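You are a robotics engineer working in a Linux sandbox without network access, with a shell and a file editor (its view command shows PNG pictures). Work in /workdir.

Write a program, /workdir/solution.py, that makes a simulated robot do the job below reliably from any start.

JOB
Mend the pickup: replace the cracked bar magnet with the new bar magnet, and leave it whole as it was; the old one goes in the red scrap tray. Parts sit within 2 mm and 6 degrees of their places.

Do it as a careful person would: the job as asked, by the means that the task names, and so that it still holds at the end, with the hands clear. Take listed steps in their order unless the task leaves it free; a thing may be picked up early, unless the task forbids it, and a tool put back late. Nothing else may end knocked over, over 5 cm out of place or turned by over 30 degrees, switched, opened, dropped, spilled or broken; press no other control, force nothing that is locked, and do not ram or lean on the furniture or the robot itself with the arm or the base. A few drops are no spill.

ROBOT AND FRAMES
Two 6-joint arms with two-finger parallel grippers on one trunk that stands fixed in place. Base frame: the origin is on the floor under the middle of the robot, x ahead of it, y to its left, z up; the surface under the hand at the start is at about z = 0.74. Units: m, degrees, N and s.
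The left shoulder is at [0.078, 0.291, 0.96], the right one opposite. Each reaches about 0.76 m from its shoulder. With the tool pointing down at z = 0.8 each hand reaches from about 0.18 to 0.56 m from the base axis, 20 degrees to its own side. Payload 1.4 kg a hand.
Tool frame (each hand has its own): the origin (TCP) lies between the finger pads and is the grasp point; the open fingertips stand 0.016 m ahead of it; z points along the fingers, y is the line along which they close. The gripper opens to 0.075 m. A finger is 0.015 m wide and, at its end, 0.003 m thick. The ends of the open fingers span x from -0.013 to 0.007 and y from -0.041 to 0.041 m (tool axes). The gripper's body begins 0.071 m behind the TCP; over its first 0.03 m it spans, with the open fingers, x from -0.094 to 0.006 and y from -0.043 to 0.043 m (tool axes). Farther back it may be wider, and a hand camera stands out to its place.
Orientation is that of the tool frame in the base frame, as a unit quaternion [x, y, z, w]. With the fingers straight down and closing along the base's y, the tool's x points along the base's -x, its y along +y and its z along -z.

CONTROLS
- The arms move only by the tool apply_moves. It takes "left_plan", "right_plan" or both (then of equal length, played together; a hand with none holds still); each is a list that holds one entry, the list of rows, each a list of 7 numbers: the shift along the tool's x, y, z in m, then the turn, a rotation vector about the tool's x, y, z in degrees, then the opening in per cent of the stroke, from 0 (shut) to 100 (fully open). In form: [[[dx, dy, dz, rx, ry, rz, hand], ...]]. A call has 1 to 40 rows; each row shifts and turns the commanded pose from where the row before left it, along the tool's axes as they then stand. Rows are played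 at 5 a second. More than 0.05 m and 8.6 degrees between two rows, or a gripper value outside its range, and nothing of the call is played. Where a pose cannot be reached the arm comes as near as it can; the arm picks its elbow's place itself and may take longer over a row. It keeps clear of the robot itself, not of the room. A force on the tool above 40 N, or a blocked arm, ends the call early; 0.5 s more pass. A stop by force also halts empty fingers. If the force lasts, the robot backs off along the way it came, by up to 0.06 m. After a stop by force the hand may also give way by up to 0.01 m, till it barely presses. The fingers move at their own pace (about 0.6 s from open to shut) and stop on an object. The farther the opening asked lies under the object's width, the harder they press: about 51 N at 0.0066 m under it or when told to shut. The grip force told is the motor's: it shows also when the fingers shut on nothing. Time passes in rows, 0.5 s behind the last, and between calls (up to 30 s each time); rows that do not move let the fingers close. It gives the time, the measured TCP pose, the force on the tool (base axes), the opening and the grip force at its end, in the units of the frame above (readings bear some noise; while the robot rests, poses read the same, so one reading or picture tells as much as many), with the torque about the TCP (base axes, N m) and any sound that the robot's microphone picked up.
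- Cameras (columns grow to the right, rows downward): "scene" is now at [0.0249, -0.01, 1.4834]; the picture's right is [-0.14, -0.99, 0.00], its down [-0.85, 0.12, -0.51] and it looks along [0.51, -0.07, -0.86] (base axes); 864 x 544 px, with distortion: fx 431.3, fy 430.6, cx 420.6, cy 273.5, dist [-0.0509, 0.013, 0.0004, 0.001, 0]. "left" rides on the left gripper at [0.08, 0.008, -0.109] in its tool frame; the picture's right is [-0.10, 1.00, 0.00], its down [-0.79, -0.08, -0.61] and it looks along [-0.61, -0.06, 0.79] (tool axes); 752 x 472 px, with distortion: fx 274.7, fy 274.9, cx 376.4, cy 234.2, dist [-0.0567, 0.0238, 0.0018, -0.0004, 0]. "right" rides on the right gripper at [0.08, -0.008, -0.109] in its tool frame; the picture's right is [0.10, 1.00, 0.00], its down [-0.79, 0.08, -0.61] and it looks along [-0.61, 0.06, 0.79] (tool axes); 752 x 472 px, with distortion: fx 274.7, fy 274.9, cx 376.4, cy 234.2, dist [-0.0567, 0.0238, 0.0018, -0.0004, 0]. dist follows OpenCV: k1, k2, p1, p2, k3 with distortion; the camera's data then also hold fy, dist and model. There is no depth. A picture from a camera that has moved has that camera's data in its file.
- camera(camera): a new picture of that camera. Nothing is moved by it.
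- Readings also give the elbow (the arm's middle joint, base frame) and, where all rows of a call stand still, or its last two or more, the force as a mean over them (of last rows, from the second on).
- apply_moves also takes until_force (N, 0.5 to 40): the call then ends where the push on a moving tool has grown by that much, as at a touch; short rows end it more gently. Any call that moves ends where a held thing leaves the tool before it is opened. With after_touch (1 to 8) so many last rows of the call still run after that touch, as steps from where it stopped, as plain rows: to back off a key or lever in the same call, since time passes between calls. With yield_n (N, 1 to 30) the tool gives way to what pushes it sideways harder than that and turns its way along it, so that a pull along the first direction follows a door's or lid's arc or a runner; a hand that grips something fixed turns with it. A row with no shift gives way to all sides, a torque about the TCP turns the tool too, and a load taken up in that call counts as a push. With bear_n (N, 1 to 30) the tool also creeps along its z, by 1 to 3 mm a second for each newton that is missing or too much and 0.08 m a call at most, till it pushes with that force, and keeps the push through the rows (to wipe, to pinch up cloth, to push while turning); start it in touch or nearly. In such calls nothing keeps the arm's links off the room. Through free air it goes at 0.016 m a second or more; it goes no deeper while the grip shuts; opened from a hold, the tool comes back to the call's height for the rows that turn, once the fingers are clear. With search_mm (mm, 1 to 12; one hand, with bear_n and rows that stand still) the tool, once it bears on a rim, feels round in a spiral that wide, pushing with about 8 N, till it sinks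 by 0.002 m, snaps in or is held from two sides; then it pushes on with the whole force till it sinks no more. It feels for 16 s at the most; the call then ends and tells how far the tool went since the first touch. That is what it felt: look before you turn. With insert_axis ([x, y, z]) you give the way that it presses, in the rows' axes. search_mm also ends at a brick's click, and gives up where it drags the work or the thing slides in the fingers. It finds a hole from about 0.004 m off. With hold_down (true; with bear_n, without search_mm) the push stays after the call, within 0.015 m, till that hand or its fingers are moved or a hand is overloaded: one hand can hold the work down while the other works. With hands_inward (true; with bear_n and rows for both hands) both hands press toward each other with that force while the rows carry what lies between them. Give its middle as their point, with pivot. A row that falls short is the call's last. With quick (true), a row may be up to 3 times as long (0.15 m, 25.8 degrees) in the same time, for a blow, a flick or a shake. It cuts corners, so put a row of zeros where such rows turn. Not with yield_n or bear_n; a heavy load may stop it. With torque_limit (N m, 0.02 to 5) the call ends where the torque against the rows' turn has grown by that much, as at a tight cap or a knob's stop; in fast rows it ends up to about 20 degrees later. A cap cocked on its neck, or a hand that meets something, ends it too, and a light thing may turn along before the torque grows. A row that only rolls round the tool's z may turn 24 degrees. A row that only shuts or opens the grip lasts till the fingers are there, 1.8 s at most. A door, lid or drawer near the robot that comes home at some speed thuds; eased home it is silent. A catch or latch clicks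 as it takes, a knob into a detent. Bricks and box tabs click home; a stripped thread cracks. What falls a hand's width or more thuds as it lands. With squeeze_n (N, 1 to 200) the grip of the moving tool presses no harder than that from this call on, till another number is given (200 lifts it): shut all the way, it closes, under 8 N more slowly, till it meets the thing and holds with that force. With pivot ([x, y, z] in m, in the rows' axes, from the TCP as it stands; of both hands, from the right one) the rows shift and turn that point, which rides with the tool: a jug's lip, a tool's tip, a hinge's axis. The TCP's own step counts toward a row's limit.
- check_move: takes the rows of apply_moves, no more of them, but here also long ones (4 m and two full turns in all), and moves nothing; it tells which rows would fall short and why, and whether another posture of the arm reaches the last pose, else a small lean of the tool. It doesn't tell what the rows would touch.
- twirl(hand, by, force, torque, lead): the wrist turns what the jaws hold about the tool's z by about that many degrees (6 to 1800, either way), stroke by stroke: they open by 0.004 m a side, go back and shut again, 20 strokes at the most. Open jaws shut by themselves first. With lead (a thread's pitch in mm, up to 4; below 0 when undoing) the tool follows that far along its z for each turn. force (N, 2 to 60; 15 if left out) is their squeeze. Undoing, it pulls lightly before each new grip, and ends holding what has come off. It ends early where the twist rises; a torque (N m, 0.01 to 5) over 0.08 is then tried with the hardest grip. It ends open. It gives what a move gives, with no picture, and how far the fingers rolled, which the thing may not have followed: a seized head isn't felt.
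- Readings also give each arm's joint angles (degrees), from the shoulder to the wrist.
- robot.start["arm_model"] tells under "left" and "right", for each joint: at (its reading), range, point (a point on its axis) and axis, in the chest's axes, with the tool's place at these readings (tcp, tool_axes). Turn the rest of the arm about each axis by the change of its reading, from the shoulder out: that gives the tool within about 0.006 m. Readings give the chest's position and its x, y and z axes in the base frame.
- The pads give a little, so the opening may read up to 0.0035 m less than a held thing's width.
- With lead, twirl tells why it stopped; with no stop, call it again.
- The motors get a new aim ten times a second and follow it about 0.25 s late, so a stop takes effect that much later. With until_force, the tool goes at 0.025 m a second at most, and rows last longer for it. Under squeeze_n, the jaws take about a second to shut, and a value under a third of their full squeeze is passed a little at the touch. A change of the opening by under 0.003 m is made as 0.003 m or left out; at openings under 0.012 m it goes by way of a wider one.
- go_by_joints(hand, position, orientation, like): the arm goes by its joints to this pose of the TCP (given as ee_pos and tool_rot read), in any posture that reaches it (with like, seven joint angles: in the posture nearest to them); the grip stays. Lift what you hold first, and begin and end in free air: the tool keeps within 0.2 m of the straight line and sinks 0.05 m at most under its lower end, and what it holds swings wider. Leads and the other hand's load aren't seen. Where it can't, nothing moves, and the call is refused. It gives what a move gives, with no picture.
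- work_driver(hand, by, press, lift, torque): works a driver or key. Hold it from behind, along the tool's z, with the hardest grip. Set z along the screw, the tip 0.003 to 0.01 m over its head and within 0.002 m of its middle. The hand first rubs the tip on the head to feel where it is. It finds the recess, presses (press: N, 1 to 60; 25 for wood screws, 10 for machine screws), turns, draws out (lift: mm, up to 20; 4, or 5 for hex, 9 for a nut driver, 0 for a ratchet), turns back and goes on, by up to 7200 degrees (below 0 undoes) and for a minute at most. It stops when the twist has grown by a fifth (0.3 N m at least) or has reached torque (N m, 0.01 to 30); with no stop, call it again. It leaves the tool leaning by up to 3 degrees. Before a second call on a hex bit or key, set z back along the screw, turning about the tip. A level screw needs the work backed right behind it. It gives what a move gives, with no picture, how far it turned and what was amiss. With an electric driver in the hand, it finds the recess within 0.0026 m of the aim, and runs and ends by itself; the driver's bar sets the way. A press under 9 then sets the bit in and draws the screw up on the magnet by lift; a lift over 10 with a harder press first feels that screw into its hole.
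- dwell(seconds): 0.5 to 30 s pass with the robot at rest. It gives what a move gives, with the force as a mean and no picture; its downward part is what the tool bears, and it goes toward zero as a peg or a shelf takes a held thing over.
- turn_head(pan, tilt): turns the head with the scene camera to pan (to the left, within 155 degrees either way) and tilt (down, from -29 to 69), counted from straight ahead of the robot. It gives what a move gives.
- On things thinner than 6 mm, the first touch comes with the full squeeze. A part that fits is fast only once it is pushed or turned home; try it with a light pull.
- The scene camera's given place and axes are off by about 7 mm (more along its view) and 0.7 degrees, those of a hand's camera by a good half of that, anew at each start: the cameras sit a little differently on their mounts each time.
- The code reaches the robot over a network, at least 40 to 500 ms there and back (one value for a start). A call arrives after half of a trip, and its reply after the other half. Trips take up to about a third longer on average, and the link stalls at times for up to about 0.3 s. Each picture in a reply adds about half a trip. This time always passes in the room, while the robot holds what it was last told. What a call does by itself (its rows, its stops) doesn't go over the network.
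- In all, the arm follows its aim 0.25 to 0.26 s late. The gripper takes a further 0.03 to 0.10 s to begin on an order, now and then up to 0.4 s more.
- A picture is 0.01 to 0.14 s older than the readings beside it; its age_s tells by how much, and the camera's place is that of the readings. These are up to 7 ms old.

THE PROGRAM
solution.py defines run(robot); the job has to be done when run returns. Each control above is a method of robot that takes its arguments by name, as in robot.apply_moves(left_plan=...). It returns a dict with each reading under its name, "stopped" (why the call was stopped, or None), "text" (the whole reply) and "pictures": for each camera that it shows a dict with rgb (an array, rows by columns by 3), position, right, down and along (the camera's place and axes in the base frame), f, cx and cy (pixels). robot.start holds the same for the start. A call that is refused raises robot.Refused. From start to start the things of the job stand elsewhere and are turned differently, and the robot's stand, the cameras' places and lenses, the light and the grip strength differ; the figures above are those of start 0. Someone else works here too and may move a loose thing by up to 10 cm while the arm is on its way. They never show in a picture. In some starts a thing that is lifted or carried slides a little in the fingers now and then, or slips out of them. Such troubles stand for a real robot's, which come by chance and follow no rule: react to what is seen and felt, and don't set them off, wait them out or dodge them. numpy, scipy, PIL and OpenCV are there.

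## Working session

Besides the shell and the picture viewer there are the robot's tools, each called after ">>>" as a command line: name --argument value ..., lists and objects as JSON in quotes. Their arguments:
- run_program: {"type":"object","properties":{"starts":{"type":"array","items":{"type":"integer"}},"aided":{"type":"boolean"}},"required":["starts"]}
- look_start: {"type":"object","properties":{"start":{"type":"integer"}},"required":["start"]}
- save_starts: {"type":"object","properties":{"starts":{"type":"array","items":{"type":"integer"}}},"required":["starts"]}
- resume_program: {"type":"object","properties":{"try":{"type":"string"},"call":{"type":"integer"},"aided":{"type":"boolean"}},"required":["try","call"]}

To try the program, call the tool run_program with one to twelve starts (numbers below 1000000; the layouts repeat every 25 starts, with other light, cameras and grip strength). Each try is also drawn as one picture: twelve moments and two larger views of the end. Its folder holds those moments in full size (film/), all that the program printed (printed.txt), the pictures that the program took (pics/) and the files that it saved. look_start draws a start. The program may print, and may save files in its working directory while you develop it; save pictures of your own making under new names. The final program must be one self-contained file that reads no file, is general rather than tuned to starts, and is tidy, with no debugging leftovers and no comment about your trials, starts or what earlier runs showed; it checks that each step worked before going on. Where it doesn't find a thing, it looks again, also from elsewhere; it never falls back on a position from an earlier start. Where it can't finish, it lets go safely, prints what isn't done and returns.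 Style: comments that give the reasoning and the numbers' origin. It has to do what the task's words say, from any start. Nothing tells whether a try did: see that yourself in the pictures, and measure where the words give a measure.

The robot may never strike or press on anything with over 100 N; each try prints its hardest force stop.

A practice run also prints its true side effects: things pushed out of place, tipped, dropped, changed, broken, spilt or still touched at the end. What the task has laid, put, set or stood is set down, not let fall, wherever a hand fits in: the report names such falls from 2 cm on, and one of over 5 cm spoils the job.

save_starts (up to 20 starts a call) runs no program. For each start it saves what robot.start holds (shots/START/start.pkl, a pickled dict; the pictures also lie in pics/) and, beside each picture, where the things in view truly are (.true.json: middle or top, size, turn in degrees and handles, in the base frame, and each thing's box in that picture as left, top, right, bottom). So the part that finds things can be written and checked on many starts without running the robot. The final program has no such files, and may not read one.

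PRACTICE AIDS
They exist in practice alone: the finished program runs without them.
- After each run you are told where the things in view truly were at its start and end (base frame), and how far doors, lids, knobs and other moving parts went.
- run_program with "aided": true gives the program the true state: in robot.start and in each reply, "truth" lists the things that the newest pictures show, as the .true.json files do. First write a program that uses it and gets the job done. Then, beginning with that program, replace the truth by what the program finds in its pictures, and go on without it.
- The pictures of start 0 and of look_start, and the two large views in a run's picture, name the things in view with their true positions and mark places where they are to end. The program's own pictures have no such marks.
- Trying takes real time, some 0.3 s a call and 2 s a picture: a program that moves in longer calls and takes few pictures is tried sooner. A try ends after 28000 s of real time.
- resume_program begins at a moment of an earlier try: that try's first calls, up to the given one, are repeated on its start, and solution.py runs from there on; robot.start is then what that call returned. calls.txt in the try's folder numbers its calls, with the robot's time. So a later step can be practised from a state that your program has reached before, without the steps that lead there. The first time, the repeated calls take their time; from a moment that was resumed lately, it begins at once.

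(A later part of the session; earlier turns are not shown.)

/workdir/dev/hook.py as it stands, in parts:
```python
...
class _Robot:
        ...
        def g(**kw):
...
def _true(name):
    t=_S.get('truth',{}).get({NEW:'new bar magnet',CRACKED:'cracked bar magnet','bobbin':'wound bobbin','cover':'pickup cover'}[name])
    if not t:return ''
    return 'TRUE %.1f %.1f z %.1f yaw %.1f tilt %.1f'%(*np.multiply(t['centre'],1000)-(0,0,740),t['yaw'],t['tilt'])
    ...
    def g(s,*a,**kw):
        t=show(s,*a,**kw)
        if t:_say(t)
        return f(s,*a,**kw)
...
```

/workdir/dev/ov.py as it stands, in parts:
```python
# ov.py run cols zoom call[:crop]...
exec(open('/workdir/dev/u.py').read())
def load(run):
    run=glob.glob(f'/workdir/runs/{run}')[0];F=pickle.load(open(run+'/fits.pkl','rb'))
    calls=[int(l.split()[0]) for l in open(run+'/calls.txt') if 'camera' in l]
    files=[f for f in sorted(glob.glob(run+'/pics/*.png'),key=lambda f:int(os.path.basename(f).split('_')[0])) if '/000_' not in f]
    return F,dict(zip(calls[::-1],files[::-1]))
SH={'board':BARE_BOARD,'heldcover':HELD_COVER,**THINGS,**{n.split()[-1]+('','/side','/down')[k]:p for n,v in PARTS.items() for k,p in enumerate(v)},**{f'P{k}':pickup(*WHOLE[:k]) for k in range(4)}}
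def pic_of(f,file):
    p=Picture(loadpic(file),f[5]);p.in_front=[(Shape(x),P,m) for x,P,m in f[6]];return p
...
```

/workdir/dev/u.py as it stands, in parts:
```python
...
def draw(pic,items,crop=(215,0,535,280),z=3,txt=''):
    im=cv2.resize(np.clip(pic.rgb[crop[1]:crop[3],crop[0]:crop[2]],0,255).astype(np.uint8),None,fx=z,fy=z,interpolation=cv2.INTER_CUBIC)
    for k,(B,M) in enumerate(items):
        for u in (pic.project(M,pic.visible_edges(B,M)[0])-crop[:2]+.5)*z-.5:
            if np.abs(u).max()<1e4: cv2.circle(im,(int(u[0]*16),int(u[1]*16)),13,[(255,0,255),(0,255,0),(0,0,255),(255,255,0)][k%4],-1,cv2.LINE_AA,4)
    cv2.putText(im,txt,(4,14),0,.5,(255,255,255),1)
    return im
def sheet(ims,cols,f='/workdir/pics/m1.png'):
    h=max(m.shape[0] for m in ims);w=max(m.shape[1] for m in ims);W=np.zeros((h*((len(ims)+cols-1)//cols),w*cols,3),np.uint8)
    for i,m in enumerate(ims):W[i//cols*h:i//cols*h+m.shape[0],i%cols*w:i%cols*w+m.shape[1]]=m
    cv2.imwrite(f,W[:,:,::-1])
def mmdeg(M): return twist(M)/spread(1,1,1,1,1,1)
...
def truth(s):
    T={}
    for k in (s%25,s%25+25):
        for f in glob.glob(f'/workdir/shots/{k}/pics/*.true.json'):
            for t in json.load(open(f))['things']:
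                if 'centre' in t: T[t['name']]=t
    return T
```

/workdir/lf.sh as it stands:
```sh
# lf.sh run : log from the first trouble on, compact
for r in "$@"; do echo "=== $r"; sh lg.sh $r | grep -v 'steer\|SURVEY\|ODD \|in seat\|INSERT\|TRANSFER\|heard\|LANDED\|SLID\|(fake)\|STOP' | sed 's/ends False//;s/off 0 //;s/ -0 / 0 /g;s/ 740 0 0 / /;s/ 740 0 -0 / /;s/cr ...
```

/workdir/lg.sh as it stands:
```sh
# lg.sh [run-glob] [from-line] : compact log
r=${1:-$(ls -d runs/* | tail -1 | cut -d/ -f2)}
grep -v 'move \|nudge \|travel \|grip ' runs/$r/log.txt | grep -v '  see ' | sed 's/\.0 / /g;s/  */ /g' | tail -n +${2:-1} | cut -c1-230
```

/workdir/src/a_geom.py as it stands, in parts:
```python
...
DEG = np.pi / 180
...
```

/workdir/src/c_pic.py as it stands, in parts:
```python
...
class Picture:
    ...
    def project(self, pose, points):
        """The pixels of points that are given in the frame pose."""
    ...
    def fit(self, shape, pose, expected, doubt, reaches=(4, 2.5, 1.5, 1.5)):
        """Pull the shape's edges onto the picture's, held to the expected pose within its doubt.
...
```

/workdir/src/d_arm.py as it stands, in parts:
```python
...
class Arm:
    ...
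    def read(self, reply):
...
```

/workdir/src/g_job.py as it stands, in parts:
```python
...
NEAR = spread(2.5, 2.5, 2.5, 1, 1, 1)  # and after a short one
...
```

```bash
cd /workdir; sh lf.sh 052_start8 | head -90; sh lf.sh 052_start17 | head -14; sh lf.sh 052_start23 | head -24
```

```text
=== 052_start8
 25 62 FAKE SLIP cover 74
 29 71 INSPECT cover 415.7 135.7 -102.8
 32 86 MADE OUT cover merit 0.78 way 2 412.7 135.6 -102.6 TRUE 424 145 z 11 yaw -103 tilt 180.0
 32 86 PICK bobbin left lean 10  way 0 at 486.2 70.3 776 0 -0 -90.1
 51 122 LAY 410 260 -90.1
 63 146 PICK crk right lean 30  way 0 at 486.2 70.3 769.5 0 -0 -90.1
 80 190 LAY 496.3 -219.6 744 0 -0 -179.9
 94 220 PICK new left lean 15  way 0 at 534.4 170.3 -42.0
115 265 FAKE SLIP new 34
123 291 INSPECT new 520.1 153.7 -50.4
126 306 MADE OUT new merit 0.76 way 0 522.3 151.7 -50.8 TRUE 532 162 z 3 yaw 129 tilt 0.0
126 306 INSPECT cover 413.4 137.8 -102.9
129 316 MADE OUT cover merit 0.81 way 2 413.4 135.8 -102.7 TRUE 424 145 z 11 yaw -103 tilt 180.0
129 316 PICK new left lean 10 ends True way 0 at 522.3 151.7 -50.8
146 355 LAY 380 0 -135.0
157 378 PICK new left lean 10  way 0 at 379.5 1.7 -135.1
306 586 TROUBLE the left arm does not reach [0.486 0.069 0.785]
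307 588 LAY 350 260 89.7
324 626 INSPECT cover 416.1 135.8 -103.0
327 640 MADE OUT cover merit 0.81 way 2 413.6 135.7 -102.7 TRUE 424 145 z 11 yaw -103 tilt 180.0
327 640 PICK new left lean 10  way 0 at 357.5 253 88.5
483 865 TROUBLE the left hand does not settle over its goal
484 866 LAY 490 240 -90.8
501 902 INSPECT cover 416.1 135.9 -103.0
504 916 MADE OUT cover merit 0.80 way 2 413.6 135.8 -102.8 TRUE 424 145 z 11 yaw -103 tilt 180.0
504 916 PICK new left lean 10  way 0 at 490.5 238.4 -90.9
542 990 PICK bobbin left lean 15  way 0 at 416.5 261.7 -91.2
562 1028 FAKE SLIP bobbin 109
572 1056 INSPECT bobbin 458.8 201.4 -89.6
575 1070 MADE OUT bobbin merit 0.83 way 0 456.5 200.5 -91.2 TRUE 470 210 z 6 yaw -91 tilt 0.0
575 1070 INSPECT cover 413.9 138 -103.4
578 1077 MADE OUT cover merit 0.79 way 2 413.9 136 -102.8 TRUE 424 145 z 11 yaw -103 tilt 180.0
578 1077 PICK bobbin left lean 15  way 0 at 456.5 200.5 -91.2
614 1143 PICK cover right lean 45  off 24 way 2 at 413.9 136 -102.8
624 1171 TROUBLE the right hand does not see the cover where it was
631 1194 INSPECT cover 412.6 133.9 -96.3
634 1209 MADE OUT cover merit 0.84 way 2 407.9 134.9 -96.6 TRUE 419 145 z 11 yaw -97 tilt 180.0
634 1209 PICK cover left lean 10  way 2 at 407.9 134.9 -96.6
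652 1249 LAY 380 240 45.0
665 1279 PICK cover right lean 45  off -24 way 2 at 381.2 239.2 44.7
681 1314 LAY 380 -190.6 788.5 83.7 83.7 -58.6
689 1340 LEAN OVER
694 1351 INSPECT cover 382.4 -260.3 -80.8
697 1359 MADE OUT cover merit 0.67 way 0 383.6 -249.9 -88.2 TRUE 391 -240 z 11 yaw 92 tilt 0.0
697 1359 PICK cover right lean 30  way 0 at 383.6 -249.9 -88.2
742 1458 END cpu 222
=== 052_start17
 79 177 FAKE SLIP crk 11
 85 190 INSPECT crk 469.1 180.9 -82.1
 88 205 MADE OUT crk merit 0.41 way 0 485.2 186.8 769.5 0 0 -89.9 TRUE 495 180 z 36 yaw -95 tilt 90.0
 91 211 MADE OUT crk merit 0.48 way 0 485.2 186.8 769.5 0 0 -89.9 TRUE 495 180 z 36 yaw -95 tilt 90.0
 94 222 MADE OUT crk merit 0.51 way 0 485.2 186.8 769.5 0 0 -89.9 TRUE 495 180 z 36 yaw -95 tilt 90.0
 97 229 MADE OUT crk merit 0.46 way 0 485.2 186.8 769.5 0 0 -89.9 TRUE 495 180 z 36 yaw -95 tilt 90.0
 97 229 PICK crk left lean 10  way 0 at 485.2 186.8 769.5 0 0 -89.9
110 270 TROUBLE the fingers missed the crk
115 282 INSPECT crk 485.2 186.8 769.5 0 0 -89.9
118 298 MADE OUT crk merit 0.47 way 0 485.2 186.8 769.5 0 0 -89.9 TRUE 493 180 z 36 yaw -89 tilt 90.0
121 305 MADE OUT crk merit 0.48 way 0 485.2 186.8 769.5 0 0 -89.9 TRUE 493 180 z 36 yaw -89 tilt 90.0
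124 316 MADE OUT crk merit 0.56 way 0 485.2 186.8 769.5 0 0 -89.9 TRUE 493 180 z 36 yaw -89 tilt 90.0
127 323 MADE OUT crk merit 0.55 way 0 485.2 186.8 769.5 0 0 -89.9 TRUE 493 180 z 36 yaw -89 tilt 90.0
=== 052_start23
235 443 FAKE SLIP cover 88
239 453 INSPECT cover 416.7 134.5 -94.3
242 467 MADE OUT cover merit 0.97 way 1 411.7 132.5 89.1 TRUE 406 133 z 18 yaw -91 tilt 90.0
242 467 INSPECT cover 411.7 132.5 89.1
245 476 MADE OUT cover merit 0.96 way 1 411.2 132.5 89.1 TRUE 406 133 z 18 yaw -91 tilt 90.0
245 476 INSPECT cover 411.2 132.5 89.1
248 484 MADE OUT cover merit 0.96 way 1 412.2 134.7 89.4 TRUE 406 133 z 18 yaw -91 tilt 90.0
248 484 INSPECT cover 412.2 134.7 89.4
251 493 MADE OUT cover merit 0.94 way 1 411.7 134.4 89.3 TRUE 406 133 z 18 yaw -91 tilt 90.0
251 493 INSPECT cover 411.7 134.4 89.3
254 502 MADE OUT cover merit 0.96 way 1 412.2 133.7 89.4 TRUE 406 133 z 18 yaw -91 tilt 90.0
254 502 INSPECT cover 412.2 133.7 89.4
257 510 MADE OUT cover merit 0.96 way 1 411.2 132.9 89.1 TRUE 406 133 z 18 yaw -91 tilt 90.0
257 510 INSPECT cover 411.2 132.9 89.1
260 519 MADE OUT cover merit 0.96 way 1 411.6 132.8 89.1 TRUE 406 133 z 18 yaw -91 tilt 90.0
260 519 INSPECT cover 411.6 132.8 89.1
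263 528 MADE OUT cover merit 0.95 way 1 411.7 133.1 89.1 TRUE 406 133 z 18 yaw -91 tilt 90.0
263 528 INSPECT cover 411.7 133.1 89.1
266 536 MADE OUT cover merit 0.97 way 1 411.5 134.2 89.4 TRUE 406 133 z 18 yaw -91 tilt 90.0
266 536 INSPECT cover 411.5 134.2 89.4
269 545 MADE OUT cover merit 0.96 way 1 411.7 134.8 89.4 TRUE 406 133 z 18 yaw -91 tilt 90.0
269 545 INSPECT cover 411.7 134.8 89.4
272 554 MADE OUT cover merit 0.96 way 1 411.8 133.2 89.1 TRUE 406 133 z 18 yaw -91 tilt 90.0
```

```bash
cd /workdir && sh lg.sh 052_start8 | awk '$1>=157 && $1<=545' | grep -v 'SURVEY\|ODD\|INSPECT\|MADE\|in seat\|TRANSFER' | cut -c1-210
```

```text
157 378 PICK new magnet left lean 10 ends False off 0 way 0 at 379.5 1.7 740 -0 -0 -135.1
166 396 steer -6.9 1.6 h23 y0 | 1.9 0.2 h21 y0.1 | 0.8 0 h11 y0.3 m0.82 tilt 0.1 -0.3 elbow 78
174 409 SLID 2.1 -0.5 3 -0.3 -0.3 -0.1 0.92 TRUE 384 8 z 21 yaw 45 tilt 0.0
174 409 INSERT
188 434 SLID -0 0.1 0.2 0.1 2 0 0.81 TRUE 500 74 z 46 yaw -90 tilt 4.0
194 441 SLID -0 -0 0.2 0.1 1.8 0.1 0.65 TRUE 498 76 z 40 yaw -91 tilt 8.0
200 448 steer -6.9 0.4 h25 y-0.1 | 2.4 -0.1 h20 y-0.1 | 3 -1.2 h17 y-0.2 | 1.1 -1.2 h12 y-0.2 | 1.3 -1 h12 y-0.1 | 1.3 -0.4 h11 y-0.1 | 1.8 0.3 h10 y-0.4 | 1.4 1.3 h7 y-0.3 | 0.3 1.5 h5 y-0.5 | 0.1 1.4 h5 y-0.5
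203 453 LANDED -1.9 -1.5 7.5 -0.7 6.1 0.2 TRUE 496 76 z 38 yaw -90 tilt 4.0
205 455 SLID -0 -0 -0.1 0.2 -2.3 0 0.92 TRUE 482 81 z 45 yaw -89 tilt 4.0
217 471 steer -6.7 -2.9 h25 y-0 | -1.4 -0.8 h21 y0.1 | 0.2 0.9 h20 y0.1 | 3.7 1.7 h10 y-0.1 | 1.5 1.1 h4 y-0.2 | -0.6 -0.6 h5 y-0 m0.81 tilt -0.6 0.1 elbow 42
219 473 LANDED -1.3 -1 8.9 -0.4 0.9 -0 TRUE 496 76 z 39 yaw -90 tilt 1.0
231 489 steer -6.8 -0.8 h26 y0 | -0.5 -0.5 h21 y0.1 | 2.7 0.9 h16 y0.2 | 2.9 1 h6 y0.1 | 0.4 0.4 h5 y-0 m0.81 tilt -0.3 -0 elbow 40
233 491 LANDED -1.1 -2.5 9.1 -0.2 0.4 -0 TRUE 497 77 z 39 yaw -90 tilt 1.0
247 509 steer -6.1 0.2 h25 y-0.1 | 0.1 0.4 h24 y-0.1 | 1.5 1.2 h22 y0.4 | 1.4 0.5 h20 y-0.2 | -0.3 0.3 h19 y0.2 | 0.3 -0.1 h10 y0.1 m0.82 tilt -0.4 -1.2 elbow 42
250 513 LANDED -1 -2.2 7.9 -1.4 0.4 0.2 TRUE 497 77 z 38 yaw -90 tilt 4.0
252 516 SLID -0 0 0.1 0.1 2.3 -0.1 0.85 TRUE 492 79 z 46 yaw -90 tilt 3.0
264 531 steer -4.7 -1.4 h21 y-0.1 | -0.8 -0 h16 y0.1 | 1.2 1.2 h10 y0.1 | 1.4 1.3 h6 y0.2 | 0.5 0.8 h5 y0.1 | 0.5 -0.1 h5 y0 m0.82 tilt -0.4 -0.6 elbow 37
266 534 LANDED -1.4 -2.4 8.6 -0.7 0.5 0 TRUE 497 76 z 38 yaw -90 tilt 3.0
280 552 steer -6.1 -0.2 h18 y0 | 0.2 -0 h17 y0.2 | -1 0.3 h7 y0.2 | -0.9 0.2 h7 y0.2 | -0.8 0.2 h7 y0.2 | 0.5 0.1 h6 y0.2 m0.82 tilt -0.5 -1 elbow 31
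283 556 LANDED -1.7 -3.7 8.3 -1.2 0.5 0.2 TRUE 498 76 z 38 yaw -90 tilt 4.0
285 559 SLID -0 -0 0.2 0.2 1.9 -0.1 0.94 TRUE 498 76 z 56 yaw -90 tilt 4.0
297 574 SLID -0 -0 -0.3 -0 2.6 0 0.76 TRUE 496 79 z 37 yaw -90 tilt 4.0
301 579 steer -7.6 0.5 h21 y0.2 | -2.4 0.7 h17 y0.1 | -2.8 0 h11 y0 | 6.6 0.9 h13 y0.1 | -0.3 0.8 h8 y0.1 | -1.9 1.8 h3 y0.1 | -2.5 0.3 h9 y-0.2 | -0.3 0.1 h7 y-0.2 m0.83 tilt -4.2 -2.3 elbow 25
304 584 LANDED -2.4 -3.5 8.5 -2 4 -0.2 TRUE 498 75 z 38 yaw -90 tilt 4.0
306 586 SLID -1 0 -1.2 -0.1 0.2 -0 0.83 TRUE 493 78 z 43 yaw -90 tilt 3.0
306 586 TROUBLE the left arm does not reach [0.486 0.069 0.785]
306 586 steer m0.84 tilt -3.3 -1.1 elbow 30
307 588 LAY 350 260 740 0 0 89.7
327 640 PICK new magnet left lean 10 ends False off 0 way 0 at 357.5 253 740 0 0 88.5
336 664 steer -1.4 -0 h19 y0.1 | -0.8 -0.3 h12 y-0.1 | 0 -0.1 h6 y-0.2 m0.79 tilt 0.4 2.2 elbow 118
343 675 SLID -2.2 0.3 2.6 0.2 1.4 0.1 0.91 TRUE 360 265 z 23 yaw -92 tilt 1.0
343 675 INSERT
364 711 steer -3.7 -0.3 h26 y-0.2 | 3.5 -1.1 h17 y0 | 0.8 0.4 h14 y0.2 | -1.6 1.1 h8 y0 | -1.5 1 h7 y0 | 1 -0.1 h4 y-0.1 | 1 -0.2 h4 y-0.1 | 1 -0.3 h4 y-0.1 | 0.3 -0.3 h4 y-0.2 m0.79 tilt 0.1 0.3 elbow 45
367 716 LANDED 1.3 1.6 6.8 0.7 -0.4 -0.2 TRUE 496 77 z 38 yaw 89 tilt 4.0
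369 718 SLID 0 -0 0.5 -0 -2.8 -0.1 0.92 TRUE 491 79 z 57 yaw 89 tilt 4.0
385 739 steer -4.2 -1.6 h27 y-0 | -0.9 -1 h20 y-0 | 0.5 0.3 h18 y0.1 | 1.7 0.9 h11 y0.2 | 1 0.9 h4 y0.1 | 0.5 0.9 h4 y0 | 0.5 0.8 h4 y0 | 0.5 0.7 h4 y0 m0.81 tilt -0.5 -0.1 elbow 42
387 741 LANDED 0.8 2.5 8.7 0.6 -0.4 -0.1 TRUE 497 77 z 39 yaw 90 tilt 1.0
403 762 steer -5.5 -0.8 h29 y-0.2 | -1.5 -0.4 h26 y-0.2 | -0 0.3 h26 y-0.1 | 1.4 1 h21 y0.3 | 0.8 -0.2 h22 y0.3 | -0 -0.9 h12 y-0.1 | -0.7 0.5 h7 y-0.1 m0.83 tilt -0.6 -1.2 elbow 45
406 766 LANDED 0.4 2.1 7.6 1 -0.6 -0 TRUE 497 77 z 38 yaw 89 tilt 3.0
408 769 SLID -0 -0 0.2 -0.1 -2.1 -0 0.77 TRUE 493 80 z 45 yaw 90 tilt 3.0
420 784 steer -2.2 -2.2 h22 y-0.1 | -3.8 -0.4 h19 y0 | 1.8 0.6 h12 y0.2 | 2.8 0.8 h11 y0.2 | 1.2 0.6 h6 y0.2 | -0.5 -0.2 h6 y0.1 m0.81 tilt -0.7 -0.5 elbow 37
422 787 LANDED 1 1.3 8.8 0.4 -0.5 0.1 TRUE 496 77 z 39 yaw 90 tilt 2.0
440 810 SLID 0 0 0.4 -0.2 -3.4 -0 0.76 TRUE 501 74 z 45 yaw 89 tilt 6.0
450 822 steer -10 -0.9 h29 y0.1 | 2.5 0.1 h32 y-0.1 | 2.5 0.5 h30 y0 | 0.9 -0.1 h27 y0.1 | 0.7 -0.6 h15 y0.1 | 1.4 -0.6 h12 y0.3 | 1.6 -0.4 h12 y-0 | 2.1 0.7 h10 y-0.4 | 0.2 1.4 h4 y-0.2 | 0.1 1.4 h4 y-0.2 | -0
452 824 LANDED 2 1 7.9 0.8 -3.3 0 TRUE 496 76 z 37 yaw 90 tilt 5.0
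472 850 SLID 0 0 1.2 -0.2 -4.8 -0.1 0.63 TRUE 501 74 z 42 yaw 89 tilt 11.0
476 855 SLID 0 0 -0.2 -0.2 -2.1 -0 0.67 TRUE 500 74 z 42 yaw 89 tilt 12.0
483 865 TROUBLE the left hand does not settle over its goal
483 865 steer -6 -4 h43 y-0.3 | -8.4 0.3 h33 y0 | 1.7 1.3 h29 y0.2 | 1.8 1.4 h21 y0.1 | 2.3 0.6 h24 y-0.1 | 0.1 -0.4 h21 y-0.2 | 0.7 -0.9 h12 y-0.1 | 0.8 -0.8 h12 y-0.1 | 1.4 0.6 h10 y-0.1 | 1.2 0.7 h10 y-0 | 1
484 866 LAY 490 240 740 -0 -0 -90.8
488 876 SLID 0.1 0 -0.7 -0.1 4.5 -0.1 0.92 TRUE 497 249 z 19 yaw 89 tilt 5.0
504 916 PICK new magnet left lean 10 ends False off 0 way 0 at 490.5 238.4 740 -0 -0 -90.9
513 941 steer -4.6 -0.6 h24 y0.3 | 1.4 0.2 h20 y0.3 | -1.5 -0.1 h8 y-0.2 m0.83 tilt 0.1 0.8 elbow 76
521 953 INSERT
534 978 steer -2.9 -0.4 h26 y-0.5 | 0.2 -0 h21 y-0.2 | 1.6 0.3 h12 y0.2 | 0.9 0.5 h8 y0.2 | 0 -0.1 h5 y0 m0.81 tilt -0.1 -0 elbow 45
538 984 LANDED -0.5 0 -0.2 0 0.1 -0.1 TRUE 495 79 z 33 yaw -90 tilt 1.0
542 990 PICK bobbin left lean 15 ends False off 0 way 0 at 416.5 261.7 740 -0 -0 -91.2
```

```bash
cd /workdir && grep -a '^17[0-4] \|^34[0-3] \|^5\(19\|2[01]\) ' runs/052_start8/log.txt | grep -v nudge | sed 's/  */ /g' | cut -c1-150; cat > dev/g6.py <<'EOF'
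__name__='x';exec(open('/workdir/dev/ov.py').read())
run=sys.argv[1];F,files=load(run);ims=[]
for c in sys.argv[2:]:
    fs=[f for f in F if f[0] and int(f[0].split('_')[0])==int(c)];f=fs[0];p=pic_of(f,files[int(c)]);sh=SH[f[1]]
    print(c,'held %.2f'%p.fit(sh,f[2],f[2],.02*NEAR,(1.5,))[1],[(g[1],round(g[4],2),mmdeg(inv(g[2])@g[3]).round(1).tolist()) for g in fs])
    u,v=p.project(f[2],np.zeros((1,3)))[0].astype(int);cr=(u-45,v-75,u+45,v+55)
    ims+=[draw(p,[(sh,f[2])],cr,4,c),draw(p,[(sh,f[3])],cr,4,'fit')]
sheet(ims,4)
EOF
python3 dev/g6.py 052_start8 172 174 343 521
```

```text
170 405 grip 0.0 -> 11.7
172 407 see magnet 0.71 -2.7 0.2 -0.0 0.0 1.2 0.0
174 409 SLID 2.1 -0.5 3.0 -0.3 -0.3 -0.1 0.92 TRUE 384.0 8.0 z 21.0 yaw 45.0 tilt 0.0
174 409 INSERT
174 409 travel left err -10.9 -15.9 -4.1 -2.3 -2.8 2.5
341 672 see magnet 0.71 3.4 0.1 0.0 0.0 -1.1 0.0
343 675 SLID -2.2 0.3 2.6 0.2 1.4 0.1 0.91 TRUE 360.0 265.0 z 23.0 yaw -92.0 tilt 1.0
343 675 INSERT
343 675 travel left err -11.2 -16.2 -0.2 -2.5 -2.8 2.4
519 951 see magnet 0.72 -2.6 0.1 0.0 -0.0 1.0 -0.1
521 953 INSERT
521 953 travel left err -10.9 -16.3 -0.3 -2.5 -2.8 2.4
172 held 0.47 [('magnet', 0.71, [-2.7, 0.2, -0.0, 0.0, 1.2, 0.0])]
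174 held 0.66 [('magnet', 0.76, [0.0, -0.1, 0.6, -0.1, 1.3, -0.0]), ('magnet', 0.92, [2.1, -0.5, 3.0, -0.3, -0.3, -0.1])]
343 held 0.74 [('magnet', 0.77, [-0.0, 0.0, 0.2, 0.1, -0.3, 0.0]), ('magnet', 0.91, [-2.2, 0.3, 2.6, 0.2, 1.4, 0.1])]
521 held 0.76 [('magnet', 0.76, [0.0, -0.0, 0.0, -0.1, 0.1, -0.0]), ('magnet', 0.89, [2.3, -0.4, 2.6, -0.3, -1.6, -0.3])]
```

View /workdir/pics/m1.png

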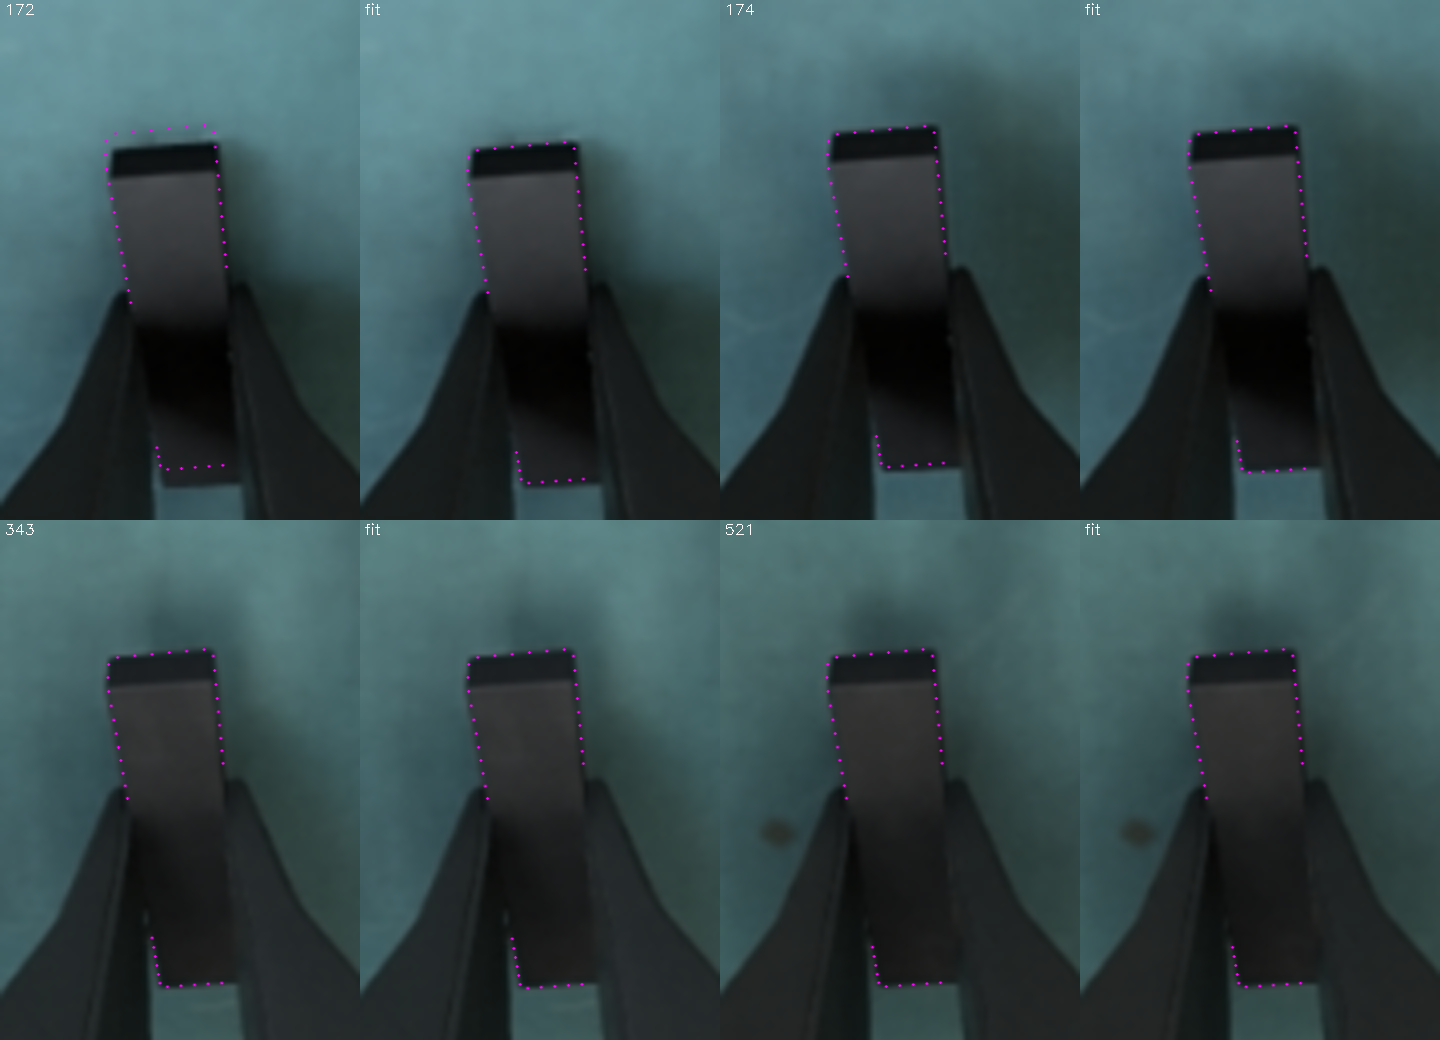

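```bash
cd /workdir && cat > dev/g7.py <<'EOF'
# slides before an insert, and the error of the hold at the first landing (in the part's frame)
exec(open('/workdir/dev/u.py').read());import re
H={'new':3,'bobbin':6,'cover':11};Z={'new':29.5,'bobbin':36,'cover':28};E={}
for d in sorted(sum((glob.glob(f'runs/{r}_*') for r in sys.argv[1:]),[])):
    s=int(d.split('start')[1]);pk=truth(s)['pickup cover'];sl=None
    for l in open(d+'/log.txt',errors='ignore'):
        w=l.split()
        if 'PICK' in w:name=w[3];sl=[];lean=w[w.index('lean')+1];yaw=float(w[-1])
        elif 'SLID' in w and sl is not None:sl.append(' '.join(w[3:6]+w[7:8]))
        elif 'LANDED' in w and sl is not None and 'TRUE' in w:
            est=np.array(w[3:6],float);t=w[w.index('TRUE')+1:];a=pk['yaw']*DEG
            dx=np.array([float(t[0]),float(t[1])])-1000*np.array(pk['centre'][:2]);tr=np.array([dx@(np.cos(a),np.sin(a)),dx@(-np.sin(a),np.cos(a)),float(t[3])-H[name]-Z[name]])
            if sl:print(d[5:],name,lean,' | '.join(sl),' est',est,'true',tr.round(1))
            elif name!='new':E.setdefault(name,[]).append(est-tr)
            else:E.setdefault(name,[]).append(np.abs(est)-np.abs(tr))
            sl=None
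for n,v in E.items():print(n,len(v),np.mean(v,0),np.std(v,0))
EOF
python3 dev/g7.py 043 044 049 050 051 052 2>&1 | sed 's/  */ /g'
```

```text
043_start0 bobbin 10 -0.3 0.0 -0.0 -0.6 est [ 0.30 0.40 0.70] true [ 1.00 -0.00 0.00]
043_start19 new 15 -0.0 0.1 -0.0 0.1 est [ -0.40 0.00 0.70] true [ 1.00 -0.00 0.50]
043_start19 bobbin 15 -0.4 0.1 -0.0 -0.3 est [ -1.40 -0.20 0.60] true [ -0.00 -1.00 0.00]
043_start19 cover 15 -0.1 -0.0 0.0 -0.2 est [ -0.90 -1.80 0.60] true [ -1.00 -2.00 2.00]
043_start21 new 25 0.1 0.1 0.0 -0.1 est [ -1.00 0.30 0.90] true [ 1.00 -0.00 0.50]
043_start3 new 15 0.1 0.1 -0.0 -0.1 est [ -0.50 -0.10 0.60] true [ 0.00 0.00 0.50]
043_start4 new 10 -1.4 0.2 -0.0 2.7 est [ 0.80 1.60 6.10] true [ 3.00 1.00 5.50]
043_start4 bobbin 10 1.4 -0.0 -5.2 -4.0 est [ 0.30 0.50 2.20] true [ 0.00 1.00 0.00]
043_start4 cover 10 -0.4 0.0 -0.0 0.1 est [ -0.60 0.60 1.30] true [ 0.00 0.00 1.00]
043_start5 new 10 0.0 0.0 0.0 -0.2 est [ -0.50 0.00 0.20] true [ 0.00 0.00 0.50]
043_start5 bobbin 10 -0.5 0.1 -0.0 -0.4 est [ -0.60 -0.30 1.00] true [ 0.00 0.00 0.00]
043_start6 new 10 -0.0 -0.1 0.0 0.1 est [ 0.40 0.20 0.90] true [ 1.00 -0.00 0.50]
043_start9 cover 10 -2.7 0.1 -0.0 0.8 est [ -2.40 0.00 3.50] true [ 0.00 0.00 1.00]
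044_start38 bobbin 10 1.4 -0.1 -1.9 -1.4 est [ 0.80 -0.40 -1.90] true [ 0.00 0.00 0.00]
044_start42 bobbin 10 -0.1 -0.0 -2.6 2.7 est [ 0.20 0.50 -0.20] true [ 0.00 1.00 0.00]
049_start50 new 10 -0.0 0.0 -1.4 1.3 est [ -0.00 0.10 -0.50] true [ 0.00 0.00 0.50]
049_start54 new 10 -0.0 0.1 0.9 -1.7 est [ -0.30 0.40 0.20] true [ 0.00 1.00 0.50]
049_start54 cover 10 -0.0 0.0 -2.3 -0.8 est [ 0.10 0.10 1.20] true [ 0.00 0.00 2.00]
049_start58 bobbin 15 1.8 -0.3 -1.9 -1.3 est [ 1.00 -0.50 -1.70] true [ -1.00 0.00 0.00]
049_start59 bobbin 10 0.0 0.0 -2.4 -0.9 est [ 0.80 -0.10 -0.10] true [ 1.00 -0.00 0.00]
049_start60 cover 25 0.0 -0.0 -2.5 -0.3 est [ -0.40 0.40 0.80] true [ 0.00 1.00 1.00]
049_start74 bobbin 15 1.6 -0.3 -1.6 -1.0 est [ 1.50 0.10 -1.90] true [ 0.00 0.00 0.00]
050_start43 bobbin 10 1.2 -0.1 -1.5 -1.0 est [ 1.00 -0.20 -1.50] true [ 0.00 0.00 0.00]
050_start62 new 30 -0.0 -0.1 1.4 3.2 | -2.4 0.1 -1.5 1.0 est [ -0.00 -0.40 0.00] true [ 1.00 -0.00 0.50]
050_start62 bobbin 10 1.6 -0.2 -1.9 -1.0 est [ 0.70 -0.20 -1.40] true [ -1.00 0.00 0.00]
050_start64 new 10 -0.0 0.0 -2.1 1.2 est [ 0.20 -0.10 -0.20] true [ 1.00 -0.00 0.50]
050_start65 new 10 0.0 -0.0 0.7 1.7 | -0.0 0.0 -0.6 -1.4 est [ 0.20 0.60 0.20] true [ 0.00 1.00 0.50]
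050_start66 new 10 -0.0 -0.0 -2.1 0.7 est [ 0.00 0.30 -0.20] true [ 0.00 0.00 0.50]
050_start66 bobbin 10 1.1 -0.2 -1.6 -1.1 est [ 0.40 -0.20 -1.40] true [ 0.00 0.00 0.00]
050_start69 bobbin 15 1.3 -0.2 -1.2 -0.7 est [ 1.10 0.00 -1.40] true [ 0.00 0.00 0.00]
051_start21 bobbin 30 0.1 0.0 -2.1 -1.0 est [ -0.40 0.60 0.40] true [ 0.00 1.00 0.00]
051_start24 new 10 -0.0 0.0 -1.3 1.0 est [ 0.60 -0.30 -0.20] true [ 0.70 -0.70 0.50]
051_start4 bobbin 30 3.4 -0.6 -1.8 -1.0 est [ -0.00 -0.40 0.00] true [ 0.00 0.00 0.00]
051_start4 cover 10 -0.0 -0.0 -2.5 -0.7 est [ -0.10 0.30 1.40] true [ 0.00 1.00 2.00]
052_start6 bobbin 10 0.1 -0.1 -0.8 -1.1 est [ 0.60 -0.40 -0.80] true [ 0.00 0.00 0.00]
052_start8 new 10 2.1 -0.5 3.0 -0.3 | -0.0 0.1 0.2 2.0 | -0.0 -0.0 0.2 1.8 est [ -1.90 -1.50 7.50] true [ 4.00 1.00 5.50]
052_start8 new 10 -2.2 0.3 2.6 1.4 est [ 1.30 1.60 6.80] true [ 3.00 1.00 5.50]
052_start9 new 10 0.0 -0.1 -0.9 -2.0 est [ -0.40 0.60 -0.80] true [ 0.00 0.00 0.50]
052_start9 bobbin 20 0.1 -0.0 -1.8 -2.0 est [ 0.50 -0.00 0.10] true [ 0.00 0.00 0.00]
new 44 [ 0.13 0.01 -0.23] [ 0.49 0.38 0.27]
cover 50 [ -0.04 0.12 -0.51] [ 0.26 0.38 0.64]
bobbin 40 [ 0.03 -0.00 0.03] [ 0.67 0.35 0.46]
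```

```bash
cd /workdir && cat > dev/g8.py <<'EOF'
__name__='x';exec(open('/workdir/dev/ov.py').read())
N={}
for d in sorted(sum((glob.glob(f'runs/{r}_*') for r in sys.argv[1:]),[])):
    run=d[5:];F,files=load(run);by={}
    for f in F:
        if f[0] and 'scene' not in f[0]:by.setdefault(int(f[0].split('_')[0]),[]).append(f)
    L={int(l.split()[0]):l for l in open(d+'/log.txt',errors='ignore') if ' SLID ' in l}
    for c,fs in by.items():
        if len(fs)>1 and fs[0][1]==fs[1][1] and fs[0][1] not in('tray','board') and fs[0][1][0]!='P' and np.allclose(fs[0][2],fs[1][2]) and fs[0][2][2,3]>.748:
            N.setdefault(fs[0][1],[]).append(fs[0][4])
            m=mmdeg(inv(fs[1][2])@fs[1][3])
            if c in L and abs(float(L[c].split()[3])-m[0])<.11 and abs(m[0])>.7:print(run,c,fs[0][1],'%.2f %.2f'%(fs[0][4],fs[1][4]),mmdeg(inv(fs[0][2])@fs[0][3])[[0,2,4]].round(1).tolist(),m[[0,2,4]].round(1).tolist())
for n,v in N.items():print(n,len(v),np.percentile(v,[0,5,25,50,75]))
EOF
python3 dev/g8.py 050 051 052
```

```text
050_start43 212 bobbin 0.69 0.82 [0.1, -0.3, -0.1] [1.2, -1.5, -1.0]
050_start62 60 bobbin 0.67 0.79 [0.1, -0.1, 0.3] [1.1, -1.1, -0.3]
050_start62 120 magnet 0.70 0.87 [-0.0, 0.1, 0.1] [-1.8, 0.8, 0.5]
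050_start62 153 magnet 0.77 0.89 [-0.0, -0.1, 0.2] [-2.4, -1.5, 1.0]
050_start62 192 bobbin 0.63 0.80 [0.1, -0.1, 0.5] [1.6, -1.9, -1.0]
050_start64 114 magnet 0.78 0.91 [-0.0, 0.1, -0.2] [-2.5, 1.3, 0.5]
050_start65 52 bobbin 0.69 0.81 [-0.1, -1.0, -1.7] [2.8, -1.3, 1.5]
050_start65 55 bobbin 0.73 0.88 [-0.2, -1.2, -2.7] [-1.6, 0.4, -1.4]
050_start65 107 magnet 0.76 0.91 [-0.0, 0.1, 0.1] [-2.6, 1.4, 0.8]
050_start66 180 bobbin 0.65 0.77 [0.1, -0.4, -0.1] [1.1, -1.6, -1.1]
050_start68 55 bobbin 0.60 0.77 [0.1, 0.7, 1.4] [2.9, -1.0, 1.5]
050_start68 112 magnet 0.81 0.94 [-0.0, 0.1, 0.0] [-2.5, 1.4, 0.7]
050_start68 288 magnet 0.56 0.84 [-0.1, 2.7, -4.3] [-5.5, 2.0, -5.1]
050_start69 160 bobbin 0.69 0.83 [0.1, -0.1, 0.1] [1.3, -1.2, -0.7]
051_start0 224 cover/down 0.49 0.92 [0.0, -0.9, -1.3] [3.3, -5.9, -8.8]
051_start2 51 bobbin 0.60 0.80 [0.2, 1.8, 1.8] [1.7, 0.2, 0.5]
051_start3 112 magnet 0.78 0.89 [0.0, 0.1, 0.5] [2.6, 1.3, -0.2]
051_start4 295 bobbin 0.61 0.85 [0.0, -0.1, 0.1] [3.4, -1.8, -1.0]
051_start5 194 bobbin 0.72 0.90 [-0.0, -0.1, -0.2] [-5.0, -1.0, 0.7]
052_start8 85 magnet 0.78 0.91 [0.0, 0.1, 0.3] [2.8, 1.7, -0.6]
052_start8 174 magnet 0.76 0.92 [0.0, 0.6, 1.3] [2.1, 3.0, -0.3]
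052_start8 306 magnet 0.75 0.83 [-0.1, 0.5, -1.2] [-1.0, -1.2, 0.2]
052_start8 343 magnet 0.77 0.91 [-0.0, 0.2, -0.3] [-2.2, 2.6, 1.4]
052_start8 685 cover/down 0.67 0.95 [-0.0, -1.5, 1.6] [-1.1, -7.7, 9.9]
052_start9 228 bobbin 0.75 0.95 [0.0, 0.0, 0.2] [3.9, -0.5, -0.4]
heldcover 105 [  0.53   0.59   0.66   0.71   0.76]
bobbin 125 [  0.56   0.62   0.70   0.79   0.83]
magnet 210 [  0.34   0.69   0.79   0.85   0.88]
cover/down 8 [  0.49   0.55   0.67   0.73   0.77]
```

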